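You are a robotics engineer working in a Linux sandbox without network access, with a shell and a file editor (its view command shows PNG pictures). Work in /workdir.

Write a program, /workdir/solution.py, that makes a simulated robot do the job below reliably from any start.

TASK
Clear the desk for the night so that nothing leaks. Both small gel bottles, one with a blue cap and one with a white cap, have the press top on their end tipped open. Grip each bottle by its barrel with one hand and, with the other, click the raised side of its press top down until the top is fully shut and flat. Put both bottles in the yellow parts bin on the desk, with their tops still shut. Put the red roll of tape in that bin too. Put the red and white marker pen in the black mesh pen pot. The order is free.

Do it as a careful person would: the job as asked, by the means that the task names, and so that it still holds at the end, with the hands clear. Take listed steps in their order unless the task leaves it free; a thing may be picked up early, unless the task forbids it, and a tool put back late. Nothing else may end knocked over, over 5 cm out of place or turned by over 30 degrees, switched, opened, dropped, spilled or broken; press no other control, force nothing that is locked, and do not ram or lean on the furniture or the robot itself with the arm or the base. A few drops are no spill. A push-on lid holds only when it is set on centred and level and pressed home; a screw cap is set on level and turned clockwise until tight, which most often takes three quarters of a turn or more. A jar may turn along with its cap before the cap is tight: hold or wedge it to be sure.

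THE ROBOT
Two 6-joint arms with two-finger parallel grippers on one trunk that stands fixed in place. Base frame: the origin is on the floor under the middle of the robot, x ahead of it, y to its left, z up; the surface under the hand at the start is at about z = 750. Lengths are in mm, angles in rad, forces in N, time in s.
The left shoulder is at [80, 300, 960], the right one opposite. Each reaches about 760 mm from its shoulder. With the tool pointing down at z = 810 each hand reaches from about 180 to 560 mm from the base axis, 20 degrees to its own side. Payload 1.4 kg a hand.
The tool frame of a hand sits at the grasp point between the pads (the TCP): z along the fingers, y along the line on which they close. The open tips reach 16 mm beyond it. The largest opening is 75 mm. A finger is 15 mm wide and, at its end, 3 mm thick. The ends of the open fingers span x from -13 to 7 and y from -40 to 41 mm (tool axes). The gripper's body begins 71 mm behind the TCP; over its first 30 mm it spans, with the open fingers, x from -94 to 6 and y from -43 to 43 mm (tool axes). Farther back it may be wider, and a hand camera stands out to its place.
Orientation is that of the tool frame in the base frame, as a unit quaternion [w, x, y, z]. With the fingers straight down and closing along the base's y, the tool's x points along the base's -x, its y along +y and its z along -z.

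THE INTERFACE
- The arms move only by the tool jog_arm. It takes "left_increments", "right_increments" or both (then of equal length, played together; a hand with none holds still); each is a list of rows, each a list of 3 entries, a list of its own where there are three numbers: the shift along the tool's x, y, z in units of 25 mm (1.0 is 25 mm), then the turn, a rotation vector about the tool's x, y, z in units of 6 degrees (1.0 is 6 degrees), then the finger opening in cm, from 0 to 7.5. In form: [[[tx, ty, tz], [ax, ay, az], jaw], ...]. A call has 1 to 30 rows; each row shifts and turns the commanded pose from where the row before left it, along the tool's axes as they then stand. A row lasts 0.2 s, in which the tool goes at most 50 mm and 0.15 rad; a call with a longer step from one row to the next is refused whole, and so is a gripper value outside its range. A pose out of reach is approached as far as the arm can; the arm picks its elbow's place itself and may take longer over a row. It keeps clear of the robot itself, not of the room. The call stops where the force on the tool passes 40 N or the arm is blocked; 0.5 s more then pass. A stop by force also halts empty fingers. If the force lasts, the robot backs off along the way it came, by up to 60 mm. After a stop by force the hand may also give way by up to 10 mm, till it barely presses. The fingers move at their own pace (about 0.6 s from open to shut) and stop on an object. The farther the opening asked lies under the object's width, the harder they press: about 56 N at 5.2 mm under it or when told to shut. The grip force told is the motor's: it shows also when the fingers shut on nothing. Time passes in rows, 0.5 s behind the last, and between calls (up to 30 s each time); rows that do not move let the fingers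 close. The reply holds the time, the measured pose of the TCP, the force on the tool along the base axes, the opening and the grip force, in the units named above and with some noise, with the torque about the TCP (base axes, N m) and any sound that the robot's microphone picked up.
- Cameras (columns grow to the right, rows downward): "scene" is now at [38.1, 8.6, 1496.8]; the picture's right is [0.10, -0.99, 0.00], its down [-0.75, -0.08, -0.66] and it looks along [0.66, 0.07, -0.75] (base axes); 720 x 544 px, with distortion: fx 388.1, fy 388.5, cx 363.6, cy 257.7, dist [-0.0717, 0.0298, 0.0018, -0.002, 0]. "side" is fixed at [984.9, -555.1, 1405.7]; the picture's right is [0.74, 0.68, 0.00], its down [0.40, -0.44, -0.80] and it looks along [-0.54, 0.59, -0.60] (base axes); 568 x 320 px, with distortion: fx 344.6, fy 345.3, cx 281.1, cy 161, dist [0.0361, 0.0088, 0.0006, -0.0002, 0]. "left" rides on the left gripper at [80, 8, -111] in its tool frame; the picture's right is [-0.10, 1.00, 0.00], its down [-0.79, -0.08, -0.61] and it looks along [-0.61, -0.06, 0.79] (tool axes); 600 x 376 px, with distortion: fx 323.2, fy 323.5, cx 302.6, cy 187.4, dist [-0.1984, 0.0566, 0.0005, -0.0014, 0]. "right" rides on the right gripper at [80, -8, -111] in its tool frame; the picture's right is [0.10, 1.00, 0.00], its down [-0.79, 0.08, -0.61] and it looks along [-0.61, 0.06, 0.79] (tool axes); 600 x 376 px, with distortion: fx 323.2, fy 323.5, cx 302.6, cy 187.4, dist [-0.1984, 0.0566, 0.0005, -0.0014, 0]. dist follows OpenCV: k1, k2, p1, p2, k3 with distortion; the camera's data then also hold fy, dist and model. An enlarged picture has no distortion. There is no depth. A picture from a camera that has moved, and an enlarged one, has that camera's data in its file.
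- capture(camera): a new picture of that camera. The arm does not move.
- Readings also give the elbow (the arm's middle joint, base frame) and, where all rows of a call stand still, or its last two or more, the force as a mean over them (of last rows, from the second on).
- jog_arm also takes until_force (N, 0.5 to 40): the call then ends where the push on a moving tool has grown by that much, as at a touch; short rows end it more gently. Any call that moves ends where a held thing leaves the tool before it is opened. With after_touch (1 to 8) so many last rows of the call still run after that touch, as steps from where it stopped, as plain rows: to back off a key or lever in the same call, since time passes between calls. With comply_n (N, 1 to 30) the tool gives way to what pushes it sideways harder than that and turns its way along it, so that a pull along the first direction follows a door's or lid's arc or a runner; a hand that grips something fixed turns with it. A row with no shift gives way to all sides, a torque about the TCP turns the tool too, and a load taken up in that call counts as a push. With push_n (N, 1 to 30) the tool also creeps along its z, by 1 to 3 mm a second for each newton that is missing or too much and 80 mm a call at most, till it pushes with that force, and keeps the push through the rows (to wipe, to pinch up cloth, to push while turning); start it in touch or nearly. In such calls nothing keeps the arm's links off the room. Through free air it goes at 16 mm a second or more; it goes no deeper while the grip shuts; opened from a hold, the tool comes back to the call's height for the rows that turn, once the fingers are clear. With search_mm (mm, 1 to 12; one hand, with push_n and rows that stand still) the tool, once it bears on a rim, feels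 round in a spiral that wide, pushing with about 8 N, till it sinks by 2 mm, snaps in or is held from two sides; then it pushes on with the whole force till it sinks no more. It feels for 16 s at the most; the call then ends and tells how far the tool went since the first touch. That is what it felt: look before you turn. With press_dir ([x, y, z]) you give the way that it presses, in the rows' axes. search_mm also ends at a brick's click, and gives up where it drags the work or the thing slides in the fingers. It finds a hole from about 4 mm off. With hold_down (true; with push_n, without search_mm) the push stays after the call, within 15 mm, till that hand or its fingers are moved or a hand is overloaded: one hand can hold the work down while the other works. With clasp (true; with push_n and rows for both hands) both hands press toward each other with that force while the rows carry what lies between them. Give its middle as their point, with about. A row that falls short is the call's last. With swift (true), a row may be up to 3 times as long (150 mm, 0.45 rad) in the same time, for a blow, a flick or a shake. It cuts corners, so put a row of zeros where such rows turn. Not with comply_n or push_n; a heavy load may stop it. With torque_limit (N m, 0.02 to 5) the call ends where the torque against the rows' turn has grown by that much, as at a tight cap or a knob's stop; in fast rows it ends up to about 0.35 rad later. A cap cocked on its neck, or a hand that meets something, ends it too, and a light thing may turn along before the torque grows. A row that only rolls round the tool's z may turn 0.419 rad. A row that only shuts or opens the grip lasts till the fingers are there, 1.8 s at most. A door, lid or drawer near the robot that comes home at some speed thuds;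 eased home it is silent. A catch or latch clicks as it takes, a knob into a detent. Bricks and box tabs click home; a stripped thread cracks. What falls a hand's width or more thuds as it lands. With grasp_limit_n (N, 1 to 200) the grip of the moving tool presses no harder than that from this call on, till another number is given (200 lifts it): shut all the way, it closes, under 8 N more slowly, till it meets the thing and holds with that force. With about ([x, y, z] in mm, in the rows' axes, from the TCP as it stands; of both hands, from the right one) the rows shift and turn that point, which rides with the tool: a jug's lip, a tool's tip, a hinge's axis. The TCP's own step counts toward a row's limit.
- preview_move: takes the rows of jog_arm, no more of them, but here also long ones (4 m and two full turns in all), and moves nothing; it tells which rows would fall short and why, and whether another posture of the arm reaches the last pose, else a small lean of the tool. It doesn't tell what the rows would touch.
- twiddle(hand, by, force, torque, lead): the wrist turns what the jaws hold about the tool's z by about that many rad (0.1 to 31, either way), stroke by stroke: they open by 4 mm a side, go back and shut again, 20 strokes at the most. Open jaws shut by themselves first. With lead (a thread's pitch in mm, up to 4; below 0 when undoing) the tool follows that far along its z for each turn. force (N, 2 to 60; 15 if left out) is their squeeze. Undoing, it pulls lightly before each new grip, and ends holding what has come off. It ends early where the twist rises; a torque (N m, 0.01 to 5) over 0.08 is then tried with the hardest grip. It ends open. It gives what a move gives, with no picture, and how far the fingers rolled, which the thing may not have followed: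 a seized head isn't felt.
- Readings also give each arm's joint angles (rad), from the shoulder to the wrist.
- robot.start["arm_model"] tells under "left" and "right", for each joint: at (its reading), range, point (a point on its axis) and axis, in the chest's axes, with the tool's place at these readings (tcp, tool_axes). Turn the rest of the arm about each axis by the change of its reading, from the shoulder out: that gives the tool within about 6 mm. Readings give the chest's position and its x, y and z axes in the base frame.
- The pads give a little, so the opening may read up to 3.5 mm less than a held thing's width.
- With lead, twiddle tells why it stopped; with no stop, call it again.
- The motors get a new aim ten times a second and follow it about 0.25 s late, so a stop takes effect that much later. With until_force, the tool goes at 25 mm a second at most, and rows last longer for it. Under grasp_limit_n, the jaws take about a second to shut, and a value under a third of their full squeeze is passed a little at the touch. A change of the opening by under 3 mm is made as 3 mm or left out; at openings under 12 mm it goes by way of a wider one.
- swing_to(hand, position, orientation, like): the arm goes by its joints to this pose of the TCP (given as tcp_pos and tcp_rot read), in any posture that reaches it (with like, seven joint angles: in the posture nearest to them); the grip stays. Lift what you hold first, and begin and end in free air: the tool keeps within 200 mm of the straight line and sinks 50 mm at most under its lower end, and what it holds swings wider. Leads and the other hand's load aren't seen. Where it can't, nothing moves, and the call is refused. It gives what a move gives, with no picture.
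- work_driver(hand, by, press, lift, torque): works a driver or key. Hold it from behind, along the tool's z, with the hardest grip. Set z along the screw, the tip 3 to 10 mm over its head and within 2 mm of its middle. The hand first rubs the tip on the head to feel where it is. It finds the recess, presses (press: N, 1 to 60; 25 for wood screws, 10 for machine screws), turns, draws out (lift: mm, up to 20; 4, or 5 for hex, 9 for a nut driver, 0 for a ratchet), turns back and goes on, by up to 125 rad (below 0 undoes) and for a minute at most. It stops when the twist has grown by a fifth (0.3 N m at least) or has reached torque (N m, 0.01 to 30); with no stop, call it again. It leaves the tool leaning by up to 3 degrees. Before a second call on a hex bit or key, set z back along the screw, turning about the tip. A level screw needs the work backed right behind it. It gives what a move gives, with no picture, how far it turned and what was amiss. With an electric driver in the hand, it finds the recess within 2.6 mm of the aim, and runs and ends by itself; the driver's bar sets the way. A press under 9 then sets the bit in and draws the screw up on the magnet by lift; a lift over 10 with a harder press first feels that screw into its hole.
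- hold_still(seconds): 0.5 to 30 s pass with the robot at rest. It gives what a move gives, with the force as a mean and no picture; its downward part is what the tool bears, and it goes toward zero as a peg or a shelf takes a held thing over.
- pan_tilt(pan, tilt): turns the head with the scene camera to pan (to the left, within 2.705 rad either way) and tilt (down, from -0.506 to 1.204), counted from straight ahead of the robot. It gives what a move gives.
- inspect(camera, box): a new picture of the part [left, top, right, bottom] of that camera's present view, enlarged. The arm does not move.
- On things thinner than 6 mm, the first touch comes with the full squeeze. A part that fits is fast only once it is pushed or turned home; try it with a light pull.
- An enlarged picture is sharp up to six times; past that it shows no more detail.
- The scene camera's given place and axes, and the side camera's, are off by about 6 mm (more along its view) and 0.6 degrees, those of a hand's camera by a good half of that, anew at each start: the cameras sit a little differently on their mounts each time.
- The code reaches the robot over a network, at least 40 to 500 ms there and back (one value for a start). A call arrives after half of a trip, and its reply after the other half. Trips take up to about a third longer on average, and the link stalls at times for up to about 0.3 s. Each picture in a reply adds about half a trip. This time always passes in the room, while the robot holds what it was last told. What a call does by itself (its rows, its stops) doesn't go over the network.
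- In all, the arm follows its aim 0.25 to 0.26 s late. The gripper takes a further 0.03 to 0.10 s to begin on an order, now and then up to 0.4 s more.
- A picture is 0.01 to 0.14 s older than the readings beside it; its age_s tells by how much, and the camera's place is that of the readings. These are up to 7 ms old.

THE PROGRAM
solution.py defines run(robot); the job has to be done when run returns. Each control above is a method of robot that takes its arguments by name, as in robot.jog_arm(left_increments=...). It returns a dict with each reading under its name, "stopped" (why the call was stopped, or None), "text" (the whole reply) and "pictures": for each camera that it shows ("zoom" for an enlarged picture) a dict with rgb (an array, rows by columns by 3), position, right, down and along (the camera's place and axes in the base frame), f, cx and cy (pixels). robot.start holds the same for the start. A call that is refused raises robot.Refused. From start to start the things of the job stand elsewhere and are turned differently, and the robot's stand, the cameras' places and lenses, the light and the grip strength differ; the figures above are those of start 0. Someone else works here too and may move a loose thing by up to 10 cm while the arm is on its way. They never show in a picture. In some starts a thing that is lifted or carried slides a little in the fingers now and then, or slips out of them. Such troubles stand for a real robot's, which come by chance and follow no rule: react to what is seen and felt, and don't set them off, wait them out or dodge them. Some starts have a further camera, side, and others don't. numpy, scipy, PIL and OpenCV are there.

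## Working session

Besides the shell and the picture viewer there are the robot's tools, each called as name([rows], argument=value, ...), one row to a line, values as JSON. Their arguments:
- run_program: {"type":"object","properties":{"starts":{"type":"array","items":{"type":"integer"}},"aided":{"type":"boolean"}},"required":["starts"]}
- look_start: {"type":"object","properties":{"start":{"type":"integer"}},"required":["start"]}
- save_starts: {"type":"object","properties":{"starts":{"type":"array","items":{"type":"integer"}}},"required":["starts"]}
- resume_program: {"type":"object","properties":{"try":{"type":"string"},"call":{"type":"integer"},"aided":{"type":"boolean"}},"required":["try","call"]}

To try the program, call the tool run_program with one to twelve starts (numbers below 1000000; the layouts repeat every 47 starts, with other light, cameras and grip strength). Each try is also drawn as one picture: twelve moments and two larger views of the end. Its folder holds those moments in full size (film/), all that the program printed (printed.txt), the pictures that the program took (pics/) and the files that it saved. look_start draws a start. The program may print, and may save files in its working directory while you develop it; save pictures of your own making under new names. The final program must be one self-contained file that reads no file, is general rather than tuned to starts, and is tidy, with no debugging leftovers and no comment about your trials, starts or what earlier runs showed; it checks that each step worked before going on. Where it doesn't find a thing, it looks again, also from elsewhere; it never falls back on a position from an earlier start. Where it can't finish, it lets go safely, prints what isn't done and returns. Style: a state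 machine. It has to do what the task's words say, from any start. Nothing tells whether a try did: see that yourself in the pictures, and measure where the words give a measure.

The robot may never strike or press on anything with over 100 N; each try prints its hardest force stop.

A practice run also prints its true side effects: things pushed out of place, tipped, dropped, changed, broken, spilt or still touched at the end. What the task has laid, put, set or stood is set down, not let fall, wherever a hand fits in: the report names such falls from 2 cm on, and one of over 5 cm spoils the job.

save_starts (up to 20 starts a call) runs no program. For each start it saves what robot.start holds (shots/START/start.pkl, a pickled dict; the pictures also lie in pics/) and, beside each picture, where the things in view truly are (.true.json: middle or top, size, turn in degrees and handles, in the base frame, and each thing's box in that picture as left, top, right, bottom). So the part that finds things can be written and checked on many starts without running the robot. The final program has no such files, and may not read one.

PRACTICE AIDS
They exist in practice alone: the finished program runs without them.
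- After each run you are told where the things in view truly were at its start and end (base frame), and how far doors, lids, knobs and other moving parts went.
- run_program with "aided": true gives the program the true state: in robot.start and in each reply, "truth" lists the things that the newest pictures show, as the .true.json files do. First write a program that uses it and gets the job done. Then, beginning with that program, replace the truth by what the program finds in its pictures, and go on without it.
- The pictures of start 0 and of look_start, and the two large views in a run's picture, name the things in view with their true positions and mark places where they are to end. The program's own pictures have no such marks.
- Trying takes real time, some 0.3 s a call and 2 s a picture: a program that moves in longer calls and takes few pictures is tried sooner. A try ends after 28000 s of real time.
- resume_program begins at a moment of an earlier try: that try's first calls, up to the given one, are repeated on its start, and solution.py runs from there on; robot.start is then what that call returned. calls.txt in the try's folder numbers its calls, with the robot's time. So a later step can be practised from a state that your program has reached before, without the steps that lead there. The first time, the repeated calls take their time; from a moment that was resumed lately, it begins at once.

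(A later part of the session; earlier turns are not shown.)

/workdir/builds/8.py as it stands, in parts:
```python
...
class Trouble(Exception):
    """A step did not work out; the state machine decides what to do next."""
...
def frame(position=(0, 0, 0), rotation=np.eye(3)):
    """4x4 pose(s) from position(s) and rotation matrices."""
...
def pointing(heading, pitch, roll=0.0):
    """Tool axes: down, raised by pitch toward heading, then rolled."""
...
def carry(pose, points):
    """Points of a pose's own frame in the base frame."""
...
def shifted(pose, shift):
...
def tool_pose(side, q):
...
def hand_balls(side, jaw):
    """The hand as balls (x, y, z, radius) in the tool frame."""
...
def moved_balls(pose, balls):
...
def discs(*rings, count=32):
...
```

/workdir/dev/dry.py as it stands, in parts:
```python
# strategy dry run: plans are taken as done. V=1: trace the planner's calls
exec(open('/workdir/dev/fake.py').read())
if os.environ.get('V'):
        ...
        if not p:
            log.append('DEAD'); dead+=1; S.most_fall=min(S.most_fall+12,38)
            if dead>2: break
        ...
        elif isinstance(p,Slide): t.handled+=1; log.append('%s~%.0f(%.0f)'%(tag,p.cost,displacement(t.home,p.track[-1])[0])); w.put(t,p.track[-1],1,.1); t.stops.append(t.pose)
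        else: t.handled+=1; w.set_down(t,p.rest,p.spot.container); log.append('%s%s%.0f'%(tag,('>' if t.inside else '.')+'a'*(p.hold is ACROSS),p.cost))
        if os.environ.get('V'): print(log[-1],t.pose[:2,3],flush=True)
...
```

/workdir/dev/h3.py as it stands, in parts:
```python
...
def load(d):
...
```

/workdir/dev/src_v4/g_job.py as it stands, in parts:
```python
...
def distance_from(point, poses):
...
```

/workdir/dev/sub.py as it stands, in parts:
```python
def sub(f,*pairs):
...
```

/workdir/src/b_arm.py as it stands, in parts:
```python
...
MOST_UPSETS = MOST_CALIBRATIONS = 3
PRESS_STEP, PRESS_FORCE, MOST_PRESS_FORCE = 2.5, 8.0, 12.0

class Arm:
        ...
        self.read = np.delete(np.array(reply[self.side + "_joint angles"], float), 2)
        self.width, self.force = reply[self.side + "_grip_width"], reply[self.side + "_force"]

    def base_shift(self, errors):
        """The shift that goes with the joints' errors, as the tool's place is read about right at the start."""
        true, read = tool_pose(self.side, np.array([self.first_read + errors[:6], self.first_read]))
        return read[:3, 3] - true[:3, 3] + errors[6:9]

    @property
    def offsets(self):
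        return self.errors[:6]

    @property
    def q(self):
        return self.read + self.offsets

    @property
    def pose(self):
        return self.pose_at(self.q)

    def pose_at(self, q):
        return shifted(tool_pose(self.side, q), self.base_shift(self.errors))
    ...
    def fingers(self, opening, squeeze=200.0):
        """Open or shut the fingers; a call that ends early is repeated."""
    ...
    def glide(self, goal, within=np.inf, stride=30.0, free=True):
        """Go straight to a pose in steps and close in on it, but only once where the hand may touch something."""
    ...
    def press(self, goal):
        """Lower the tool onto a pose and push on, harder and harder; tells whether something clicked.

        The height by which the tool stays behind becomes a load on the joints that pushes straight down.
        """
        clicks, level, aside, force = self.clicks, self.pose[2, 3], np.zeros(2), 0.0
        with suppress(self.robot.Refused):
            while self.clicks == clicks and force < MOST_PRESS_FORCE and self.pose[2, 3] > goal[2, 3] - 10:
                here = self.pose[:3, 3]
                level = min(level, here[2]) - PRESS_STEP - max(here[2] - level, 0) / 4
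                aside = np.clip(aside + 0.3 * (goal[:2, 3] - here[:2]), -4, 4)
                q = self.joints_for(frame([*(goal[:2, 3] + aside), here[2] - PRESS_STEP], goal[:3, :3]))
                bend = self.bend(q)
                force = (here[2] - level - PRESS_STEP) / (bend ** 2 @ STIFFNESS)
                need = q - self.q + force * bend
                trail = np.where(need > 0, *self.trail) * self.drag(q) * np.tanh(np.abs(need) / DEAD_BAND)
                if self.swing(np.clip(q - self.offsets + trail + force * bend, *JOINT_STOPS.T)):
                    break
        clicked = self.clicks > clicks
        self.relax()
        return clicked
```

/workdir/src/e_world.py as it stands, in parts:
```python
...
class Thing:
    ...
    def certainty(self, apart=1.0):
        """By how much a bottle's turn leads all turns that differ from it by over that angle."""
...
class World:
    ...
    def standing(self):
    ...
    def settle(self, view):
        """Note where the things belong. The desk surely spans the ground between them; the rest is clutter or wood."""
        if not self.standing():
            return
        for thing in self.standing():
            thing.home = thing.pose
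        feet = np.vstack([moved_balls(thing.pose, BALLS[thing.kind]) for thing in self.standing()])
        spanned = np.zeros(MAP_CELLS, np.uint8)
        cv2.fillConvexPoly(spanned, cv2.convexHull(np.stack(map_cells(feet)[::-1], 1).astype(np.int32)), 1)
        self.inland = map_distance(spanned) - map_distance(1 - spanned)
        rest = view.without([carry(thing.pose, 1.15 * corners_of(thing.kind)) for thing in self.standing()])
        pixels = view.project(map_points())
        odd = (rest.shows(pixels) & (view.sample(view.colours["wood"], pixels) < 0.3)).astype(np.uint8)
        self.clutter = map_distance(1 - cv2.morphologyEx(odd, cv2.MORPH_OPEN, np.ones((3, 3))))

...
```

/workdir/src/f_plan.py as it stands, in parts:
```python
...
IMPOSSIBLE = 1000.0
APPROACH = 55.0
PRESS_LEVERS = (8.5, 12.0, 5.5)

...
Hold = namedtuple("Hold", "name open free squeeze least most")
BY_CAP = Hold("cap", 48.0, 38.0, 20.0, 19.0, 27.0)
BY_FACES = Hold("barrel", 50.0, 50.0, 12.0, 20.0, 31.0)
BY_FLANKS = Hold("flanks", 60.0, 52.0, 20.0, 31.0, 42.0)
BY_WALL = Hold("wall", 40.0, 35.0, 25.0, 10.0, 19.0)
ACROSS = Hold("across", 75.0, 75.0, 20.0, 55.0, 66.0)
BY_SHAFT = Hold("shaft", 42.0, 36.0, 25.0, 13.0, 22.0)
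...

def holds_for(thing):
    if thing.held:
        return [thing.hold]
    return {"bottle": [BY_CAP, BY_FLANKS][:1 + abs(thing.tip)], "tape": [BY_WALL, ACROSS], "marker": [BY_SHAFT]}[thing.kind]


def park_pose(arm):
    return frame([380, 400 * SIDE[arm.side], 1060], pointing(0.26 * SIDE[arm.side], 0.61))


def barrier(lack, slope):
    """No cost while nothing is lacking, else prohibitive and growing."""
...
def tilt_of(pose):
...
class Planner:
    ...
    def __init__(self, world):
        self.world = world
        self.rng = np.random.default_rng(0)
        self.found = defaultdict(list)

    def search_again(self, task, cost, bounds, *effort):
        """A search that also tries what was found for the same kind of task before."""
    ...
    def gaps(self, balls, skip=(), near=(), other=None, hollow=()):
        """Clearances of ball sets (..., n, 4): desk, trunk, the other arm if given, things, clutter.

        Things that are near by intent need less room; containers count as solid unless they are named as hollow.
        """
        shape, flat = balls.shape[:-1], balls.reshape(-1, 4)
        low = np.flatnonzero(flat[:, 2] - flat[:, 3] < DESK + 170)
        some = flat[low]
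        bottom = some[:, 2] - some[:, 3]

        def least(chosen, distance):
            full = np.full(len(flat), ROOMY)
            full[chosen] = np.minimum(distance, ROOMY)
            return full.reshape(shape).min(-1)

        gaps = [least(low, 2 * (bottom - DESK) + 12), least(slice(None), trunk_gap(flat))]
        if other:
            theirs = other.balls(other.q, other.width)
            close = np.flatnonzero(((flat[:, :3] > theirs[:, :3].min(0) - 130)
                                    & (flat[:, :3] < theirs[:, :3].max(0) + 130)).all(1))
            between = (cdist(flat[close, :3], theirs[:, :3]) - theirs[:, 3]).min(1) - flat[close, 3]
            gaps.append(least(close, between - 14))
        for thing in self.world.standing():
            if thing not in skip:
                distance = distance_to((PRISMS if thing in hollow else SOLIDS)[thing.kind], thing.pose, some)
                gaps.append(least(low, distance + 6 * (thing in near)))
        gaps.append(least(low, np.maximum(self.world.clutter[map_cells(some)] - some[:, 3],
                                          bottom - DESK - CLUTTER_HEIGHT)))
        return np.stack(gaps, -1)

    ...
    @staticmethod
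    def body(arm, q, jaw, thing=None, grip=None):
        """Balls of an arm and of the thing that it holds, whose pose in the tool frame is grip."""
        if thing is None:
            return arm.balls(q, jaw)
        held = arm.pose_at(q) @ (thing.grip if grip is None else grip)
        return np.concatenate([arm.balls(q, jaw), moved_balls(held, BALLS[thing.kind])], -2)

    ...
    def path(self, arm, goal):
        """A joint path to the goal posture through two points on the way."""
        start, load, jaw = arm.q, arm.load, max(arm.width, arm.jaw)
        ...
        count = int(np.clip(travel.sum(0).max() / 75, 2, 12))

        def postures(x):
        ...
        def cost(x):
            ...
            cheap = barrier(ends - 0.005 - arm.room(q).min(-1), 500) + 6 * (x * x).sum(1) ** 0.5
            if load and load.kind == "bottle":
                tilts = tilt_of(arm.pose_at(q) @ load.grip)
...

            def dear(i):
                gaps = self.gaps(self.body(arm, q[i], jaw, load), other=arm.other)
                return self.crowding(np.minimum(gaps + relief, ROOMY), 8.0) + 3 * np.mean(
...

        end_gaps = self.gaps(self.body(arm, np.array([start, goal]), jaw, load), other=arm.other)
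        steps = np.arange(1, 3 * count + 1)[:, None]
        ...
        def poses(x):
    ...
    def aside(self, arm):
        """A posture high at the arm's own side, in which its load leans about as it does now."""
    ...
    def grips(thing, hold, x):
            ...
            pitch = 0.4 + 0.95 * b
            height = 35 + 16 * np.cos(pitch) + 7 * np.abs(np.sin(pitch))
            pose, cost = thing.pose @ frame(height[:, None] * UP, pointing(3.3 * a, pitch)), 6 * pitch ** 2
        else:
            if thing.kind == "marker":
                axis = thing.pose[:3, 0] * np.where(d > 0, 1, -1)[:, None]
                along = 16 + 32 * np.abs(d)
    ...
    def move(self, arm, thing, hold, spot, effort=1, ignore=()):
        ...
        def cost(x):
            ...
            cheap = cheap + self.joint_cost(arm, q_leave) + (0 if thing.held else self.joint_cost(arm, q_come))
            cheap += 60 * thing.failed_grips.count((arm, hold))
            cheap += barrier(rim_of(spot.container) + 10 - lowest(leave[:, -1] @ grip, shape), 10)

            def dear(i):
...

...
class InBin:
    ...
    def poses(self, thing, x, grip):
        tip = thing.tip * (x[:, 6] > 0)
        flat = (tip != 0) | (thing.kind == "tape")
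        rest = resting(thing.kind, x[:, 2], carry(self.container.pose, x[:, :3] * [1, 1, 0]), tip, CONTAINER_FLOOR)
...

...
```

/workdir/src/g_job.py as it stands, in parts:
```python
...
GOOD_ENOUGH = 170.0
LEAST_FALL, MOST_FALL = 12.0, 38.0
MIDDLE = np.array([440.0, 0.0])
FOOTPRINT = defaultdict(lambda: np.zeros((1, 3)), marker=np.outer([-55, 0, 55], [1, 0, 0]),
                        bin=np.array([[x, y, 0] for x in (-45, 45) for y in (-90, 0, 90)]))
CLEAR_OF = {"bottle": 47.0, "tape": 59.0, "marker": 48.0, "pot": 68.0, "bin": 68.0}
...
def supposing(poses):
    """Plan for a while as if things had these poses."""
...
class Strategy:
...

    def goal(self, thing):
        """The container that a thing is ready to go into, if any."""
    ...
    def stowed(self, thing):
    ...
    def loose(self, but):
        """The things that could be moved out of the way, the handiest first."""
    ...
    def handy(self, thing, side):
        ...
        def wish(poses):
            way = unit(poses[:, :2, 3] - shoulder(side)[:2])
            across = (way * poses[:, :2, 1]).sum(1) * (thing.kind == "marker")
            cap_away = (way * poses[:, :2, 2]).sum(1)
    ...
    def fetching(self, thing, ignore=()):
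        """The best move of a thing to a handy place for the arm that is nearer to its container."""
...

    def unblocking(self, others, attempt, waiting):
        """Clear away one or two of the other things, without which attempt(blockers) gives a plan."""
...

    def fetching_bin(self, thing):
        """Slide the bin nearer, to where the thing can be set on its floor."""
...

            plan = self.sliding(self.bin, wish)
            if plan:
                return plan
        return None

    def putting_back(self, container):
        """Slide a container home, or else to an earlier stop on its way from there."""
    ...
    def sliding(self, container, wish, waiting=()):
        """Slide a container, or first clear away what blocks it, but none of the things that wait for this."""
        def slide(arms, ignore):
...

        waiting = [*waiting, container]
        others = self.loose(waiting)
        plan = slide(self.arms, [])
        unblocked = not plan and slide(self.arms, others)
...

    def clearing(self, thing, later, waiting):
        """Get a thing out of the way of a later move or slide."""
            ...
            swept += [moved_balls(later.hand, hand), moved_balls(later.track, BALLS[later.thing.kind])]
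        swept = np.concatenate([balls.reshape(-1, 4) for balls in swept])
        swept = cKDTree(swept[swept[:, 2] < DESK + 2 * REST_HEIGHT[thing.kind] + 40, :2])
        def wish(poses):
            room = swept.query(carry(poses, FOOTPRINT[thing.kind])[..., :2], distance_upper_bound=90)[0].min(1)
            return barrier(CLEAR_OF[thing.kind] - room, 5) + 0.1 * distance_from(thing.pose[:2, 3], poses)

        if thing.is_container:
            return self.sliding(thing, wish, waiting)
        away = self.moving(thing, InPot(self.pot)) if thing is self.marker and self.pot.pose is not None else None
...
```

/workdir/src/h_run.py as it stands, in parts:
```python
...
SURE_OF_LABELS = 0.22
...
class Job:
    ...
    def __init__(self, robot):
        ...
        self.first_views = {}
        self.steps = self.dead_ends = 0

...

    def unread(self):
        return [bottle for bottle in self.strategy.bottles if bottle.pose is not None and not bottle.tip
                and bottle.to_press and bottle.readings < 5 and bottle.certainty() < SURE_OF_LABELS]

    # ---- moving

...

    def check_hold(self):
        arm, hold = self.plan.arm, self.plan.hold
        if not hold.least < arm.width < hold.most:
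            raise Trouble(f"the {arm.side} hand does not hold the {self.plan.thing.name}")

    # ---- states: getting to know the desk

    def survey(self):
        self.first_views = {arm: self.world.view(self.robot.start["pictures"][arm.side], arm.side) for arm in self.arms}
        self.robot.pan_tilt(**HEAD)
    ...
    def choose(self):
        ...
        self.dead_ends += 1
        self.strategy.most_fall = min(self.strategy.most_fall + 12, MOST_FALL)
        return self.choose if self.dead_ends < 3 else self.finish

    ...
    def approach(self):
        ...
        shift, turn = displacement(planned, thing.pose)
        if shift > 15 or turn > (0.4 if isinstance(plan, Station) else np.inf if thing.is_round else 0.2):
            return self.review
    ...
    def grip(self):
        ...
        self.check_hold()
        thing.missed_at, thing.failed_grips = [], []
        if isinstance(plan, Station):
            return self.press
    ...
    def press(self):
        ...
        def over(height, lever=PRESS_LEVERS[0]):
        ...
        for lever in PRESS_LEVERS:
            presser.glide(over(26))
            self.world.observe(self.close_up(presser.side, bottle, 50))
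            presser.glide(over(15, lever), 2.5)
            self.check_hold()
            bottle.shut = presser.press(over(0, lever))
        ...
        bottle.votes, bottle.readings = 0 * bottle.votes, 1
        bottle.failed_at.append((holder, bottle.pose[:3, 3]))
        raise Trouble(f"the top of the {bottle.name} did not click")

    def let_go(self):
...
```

View /workdir/view/m.png

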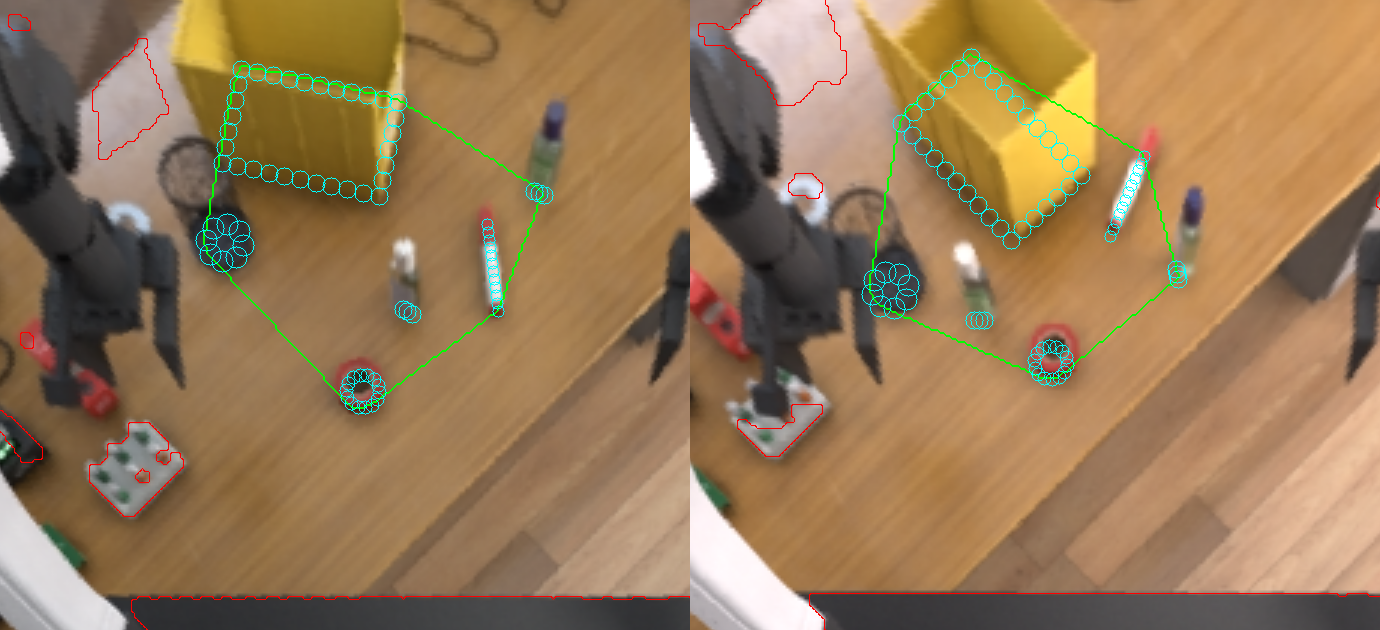

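```bash
cd /workdir && cp -r src dev/src_v8 && cat > /tmp/e3.py <<'EOF'
exec(open('/workdir/dev/sub.py').read())
sub('b_arm.py',
'PRESS_STEP, PRESS_FORCE, MOST_PRESS_FORCE = 2.5, 8.0, 12.0','PRESS_STEP, PRESS_FORCE, MOST_PRESS_FORCE, PRESS_SPREAD = 2.5, 5.0, 9.0, 16.0',
'''straight down.
        """''','''straight down.
        Where that is not enough, the fingers part, so that the lower one pushes with the joints' friction behind it.
        """''',
'''        clicked = self.clicks > clicks
''','''        if self.clicks == clicks and self.pose[2, 3] > goal[2, 3] - 10:
            self.fingers(PRESS_SPREAD)
        clicked = self.clicks > clicks
''')
sub('e_world.py',
('        """Note where the things belong.','        if not self.standing'),'''        """Note where the things belong, and what is clutter round them.

        The desk surely spans the ground between the things and the start of the hand that is nearest to them.
        """
''',
'''        spanned = np.zeros''','''        starts = [tool_pose(arm.side, arm.first_read) for arm in self.arms.values()]
        start = min(starts, key=lambda pose: distance_from(feet.mean(0), pose))
        feet = np.vstack([feet[:, :3], start[:3, 3] + discs((80, 0))])
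        spanned = np.zeros''')
sub('f_plan.py',
'APPROACH = 55.0\n','APPROACH, SAG = 55.0, 18.0\n',
'BY_FACES = Hold("barrel", 50.0, 50.0, 12.0, 20.0, 31.0)\n','BY_FACES = Hold("faces", 50.0, 50.0, 12.0, 20.0, 31.0)\nBY_BARREL = Hold("barrel", 50.0, 40.0, 15.0, 19.0, 31.0)\n',
('def holds_for','def park_pose'),'''def holds_for(thing):
    """The ways to hold a thing, the safest first: a bottle that slides out of a barrel grip is caught by its cap."""
    if thing.held:
        return [thing.hold]
    if thing.kind == "bottle":
        return [BY_CAP, BY_FLANKS] if thing.tip else [BY_BARREL, BY_CAP]
    return [BY_WALL, ACROSS] if thing.kind == "tape" else [BY_SHAFT]


''',
'''        self.found = defaultdict(list)
''','''        self.found = defaultdict(list)
        self.brush = 0.0
''',
'''        Things that are near by intent need less room; containers count as solid unless they are named as hollow.
''','''        Things that are near by intent need less room, and so do flat things while they may be brushed aside.
        Containers count as solid unless they are named as hollow.
''',
'distance + 6 * (thing in near)))','distance + (6 if thing in near else self.brush * thing.is_flat)))',
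'''thing=None, grip=None):''','''thing=None, grip=None, sag=0.0):''',
'held = arm.pose_at(q) @ (thing.grip if grip is None else grip)','held = shifted(arm.pose_at(q) @ (thing.grip if grip is None else grip), -sag * UP)',
'''        """A joint path to the goal posture through two points on the way."""''',
'''        """A joint path to the goal posture through two points on the way; a load is kept low, but free to sag."""''',
('            if load and load.kind == "bottle":','            def dear(i):'),'''            if load:
                held = arm.pose_at(q) @ load.grip
                tilts, heights = tilt_of(held), held[..., 2, 3]
                cheap += 0.25 * np.maximum(heights.max(1) - np.maximum(heights[:, 0], heights[:, -1]), 0)
                if load.kind == "bottle":
                    cheap += 150 * np.maximum(tilts.max(1) - np.maximum(tilts[:, 0], tilts[:, -1]) - 0.2, 0)

''',
'gaps = self.gaps(self.body(arm, q[i], jaw, load), other=arm.other)','gaps = self.gaps(self.body(arm, q[i], jaw, load, sag=SAG), other=arm.other)',
'np.array([start, goal]), jaw, load), other=arm.other)','np.array([start, goal]), jaw, load, sag=SAG), other=arm.other)',
('            height = 35 + 16','        else:\n            if thing.kind == "marker"'),'''            lowest_point, heading = (35, 3.3 * a) if hold is BY_CAP else (9, np.pi * (c > 0) + 0.25 * a)
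            height = lowest_point + 16 * np.cos(pitch) + 7 * np.abs(np.sin(pitch))
            pose = thing.pose @ frame(height[:, None] * UP, pointing(heading, pitch))
            cost = 6 * pitch ** 2 + (50 if hold is BY_CAP else 15 * a ** 2)
''',
'''            cheap += 60 * thing.failed_grips.count((arm, hold))
''','''            cheap += 60 * thing.failed_grips.count((arm, hold))
            cheap += 110 * (hold is BY_CAP and not thing.tip and spot.container is not None)
''',
'''        flat = (tip != 0) | (thing.kind == "tape")''','''        flat = (tip != 0) | (thing.kind == "tape")''')
sub('e_world.py','''    @property
    def is_round''','''    @property
    def is_flat(self):
        return self.kind in ("tape", "marker") or bool(self.tip)

    @property
    def is_round''')
sub('g_job.py',
'''            across = (way * poses[:, :2, 1]).sum(1) * (thing.kind == "marker")''','''            across = (way * poses[:, :2, 1]).sum(1) * (thing is not self.tape)''',
('    def unblocking(','    def fetching_bin'),'''    def unblocking(self, others, attempt, waiting=()):
        """Clear away one or two of the other things, without which attempt(blockers) gives a plan."""
        enough = set()
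        for blockers in [*combinations(others, 1), *combinations(others, 2)]:
            later = enough.isdisjoint(blockers) and attempt(blockers)
            plan = later and self.clearing(blockers[0], [*waiting, later])
            if plan:
                return plan
            enough.update(blockers if later and len(blockers) == 1 else ())
        return None

    def freeing(self, thing):
        """Clear away what keeps the hands from gripping a thing."""
        near = [other for other in self.loose([thing]) if distance_from(thing.pose[:2, 3], other.pose) < 250]
        return self.unblocking(near, lambda blockers: self.fetching(thing, blockers))

''',
'''            plan = self.sliding(self.bin, wish)
            if plan:''','''            plan = self.sliding(self.bin, wish)
            if plan and plan.thing is self.bin:
                with supposing({self.bin: plan.track[-1]}):
                    boxed_in = not self.fetching(thing)
                plan = boxed_in and self.clearing(thing, [plan]) or plan
            if plan:''',
'''but none of the things that wait for this."""''','''but nothing that the waiting plans are for."""''',
'''        waiting = [*waiting, container]
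        others = self.loose(waiting)
''','''        others = self.loose([container, *(later.thing for later in waiting)])
''',
('    def clearing(','        swept = np.concatenate'),'''    def clearing(self, thing, waiting):
        """Get a thing out of the way of the moves and slides that wait for this."""
        if thing.handled >= 4:
            return None
        swept = []
        for later in waiting:
            hand = hand_balls(later.arm.side, later.hold.open)
            swept += [moved_balls(np.array([later.take, later.before]), hand)]
            if isinstance(later, Slide):
                swept += [moved_balls(later.hand, hand), moved_balls(later.track, BALLS[later.thing.kind])]
''',
('            room = swept.query','        if thing.is_container:\n            return self.sliding(thing'),'''            room = swept.query(carry(poses, FOOTPRINT[thing.kind])[..., :2], distance_upper_bound=120)[0].min(1)
            lack = CLEAR_OF[thing.kind] - room
            return barrier(lack, 5) + 0.8 * np.maximum(lack + 50, 0) + 0.1 * distance_from(thing.pose[:2, 3], poses)

''',
'''    def goal(self, thing):''','''    def loosen(self):
        """In a dead end, allow more than before."""
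        self.most_fall = min(self.most_fall + 12, MOST_FALL)
        self.planner.brush = min(self.planner.brush + 7, MOST_BRUSH)
        for thing in self.world.things.values():
            thing.handled = min(thing.handled, 2)

    def goal(self, thing):''',
'LEAST_FALL, MOST_FALL = 12.0, 38.0','LEAST_FALL, MOST_FALL, MOST_BRUSH = 12.0, 38.0, 14.0')
sub('h_run.py',
'''        self.strategy.most_fall = min(self.strategy.most_fall + 12, MOST_FALL)
''','''        self.strategy.loosen()
''',
('    def unread(self):','    # ---- moving'),'''    def unread(self):
        return [bottle for bottle in self.strategy.bottles if bottle in self.world.standing() and not bottle.tip
                and not self.strategy.stowed(bottle) and bottle.readings < 5 and bottle.certainty() < SURE_OF_LABELS]

''',
('    def check_hold(self):','    # ---- states: getting'),'''    def check_hold(self):
        arm, hold, thing = self.plan.arm, self.plan.hold, self.plan.thing
        if not hold.least < arm.width < hold.most:
            raise Trouble(f"the {arm.side} hand does not hold the {thing.name}")
        if thing.held and thing.hold is BY_BARREL and arm.width < min(self.gripped_width - 1.0, 2 * CAP_RADIUS + 0.4):
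            thing.hold, thing.grip = BY_CAP, thing.grip @ frame(-23 * UP)
            raise Trouble(f"the {thing.name} slid in the {arm.side} hand")

''',
'self.steps = self.dead_ends = 0','self.steps = self.dead_ends = self.gripped_width = 0',
'''        thing.missed_at, thing.failed_grips = [], []
''','''        thing.missed_at, thing.failed_grips, self.gripped_width = [], [], arm.width
''',
'''turn > (0.4 if isinstance(plan, Station) else np.inf if thing.is_round else 0.2):''',
'''turn > (0.4 if plan.hold in (BY_FACES, BY_BARREL) else np.inf if thing.is_round else 0.2):''',
'''            presser.glide(over(26))
''','''            presser.glide(over(26))
            if presser.jaw:
                presser.fingers(0)
''',
'''        bottle.failed_at.append((holder, bottle.pose[:3, 3]))
''','''        bottle.failed_at.append((holder, bottle.pose[:3, 3]))
        self.let_go()
''')
EOF
python3 /tmp/e3.py && python3 - <<'EOF'
s=open('/workdir/dev/dry.py').read()
s=s.replace("S.most_fall=min(S.most_fall+12,38)","S.loosen()").replace("'a'*(p.hold is ACROSS)","'a'*(p.hold is ACROSS)+'c'*(p.hold is BY_CAP)")
open('/workdir/dev/dry.py','w').write(s)
s=open('/workdir/dev/fake.py').read()
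EOF
cat /tmp/s17.txt | tail -3 | cut -c1-100; OMP_NUM_THREADS=1 python3 dev/dry.py 43 0 1 2
```

```text
43 poL~48(170) biL~80(154) taL>78 whR.60 whR!28 whL>41 blR.46 blL.48 blR!28 blL>45 biL~84(0) poL~35(1) maL>86  98s
0 biR~41(75) taL.134 taR>76 whL.64 whL!41 whR>29 blL.72 blL!36 blR>c204 biR~21(0) maR>40  82s
1 biL~20(144) biL~9(201) taL>73 whL.111 biL~32(0) blL.127 blR!46 biL~9(55) biL~9(110) blL>34 whL!73 whL>c206 biL~42(2) maL>35  117s
2 biL~44(180) taL>78 whL.56 whR!24 whL>26 blR.61 blR!24 blL>c220 biL~58(0) maL>33  63s
```

```bash
cd /workdir; ls; wc -l src/*.py; cat mk.sh; cat /tmp/s17.txt | tail -5; ls dev/snaps
```

```text
__pycache__
builds
dev
mk.sh
mkr.sh
pics
runs
shots
solution.py
src
start0
view
   173 src/a_kin.py
   211 src/b_arm.py
   123 src/c_shapes.py
   294 src/d_vision.py
   389 src/e_world.py
   481 src/f_plan.py
   273 src/g_job.py
   429 src/h_run.py
  2373 total
#!/bin/bash
# mk.sh [final]: build solution.py (with dev hook unless 'final'); keep a copy in builds/
cd /workdir; mkdir -p builds
if [ "$1" = final ]; then cat src/*.py > solution.py; else cat src/*.py dev/hook.py > solution.py; fi
n=$(ls builds | wc -l); cp solution.py builds/$n.py; python3 -m py_compile solution.py && echo built builds/$n.py
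[581-592 t1205 cpu64] calibrate bl:2,3,lying/-0 wh:3,2 ta:-1,0 ma:4,3/1 po:-1,1 bi:1,3/180
[592-593 t1205 cpu1] review bl:2,2,lying/1 wh:2,2 ta:-1,0 ma:2,2/0 po:-0,0 bi:0,2/180
saved 593 choose
calls 593 pictures 103 clock 1205.2
done
022_start6_119.pkl
022_start6_373.pkl
022_start8_145.pkl
022_start8_155.pkl
022_start8_441.pkl
024.pkl
029_start17_182.pkl
029_start17_593.pkl
```

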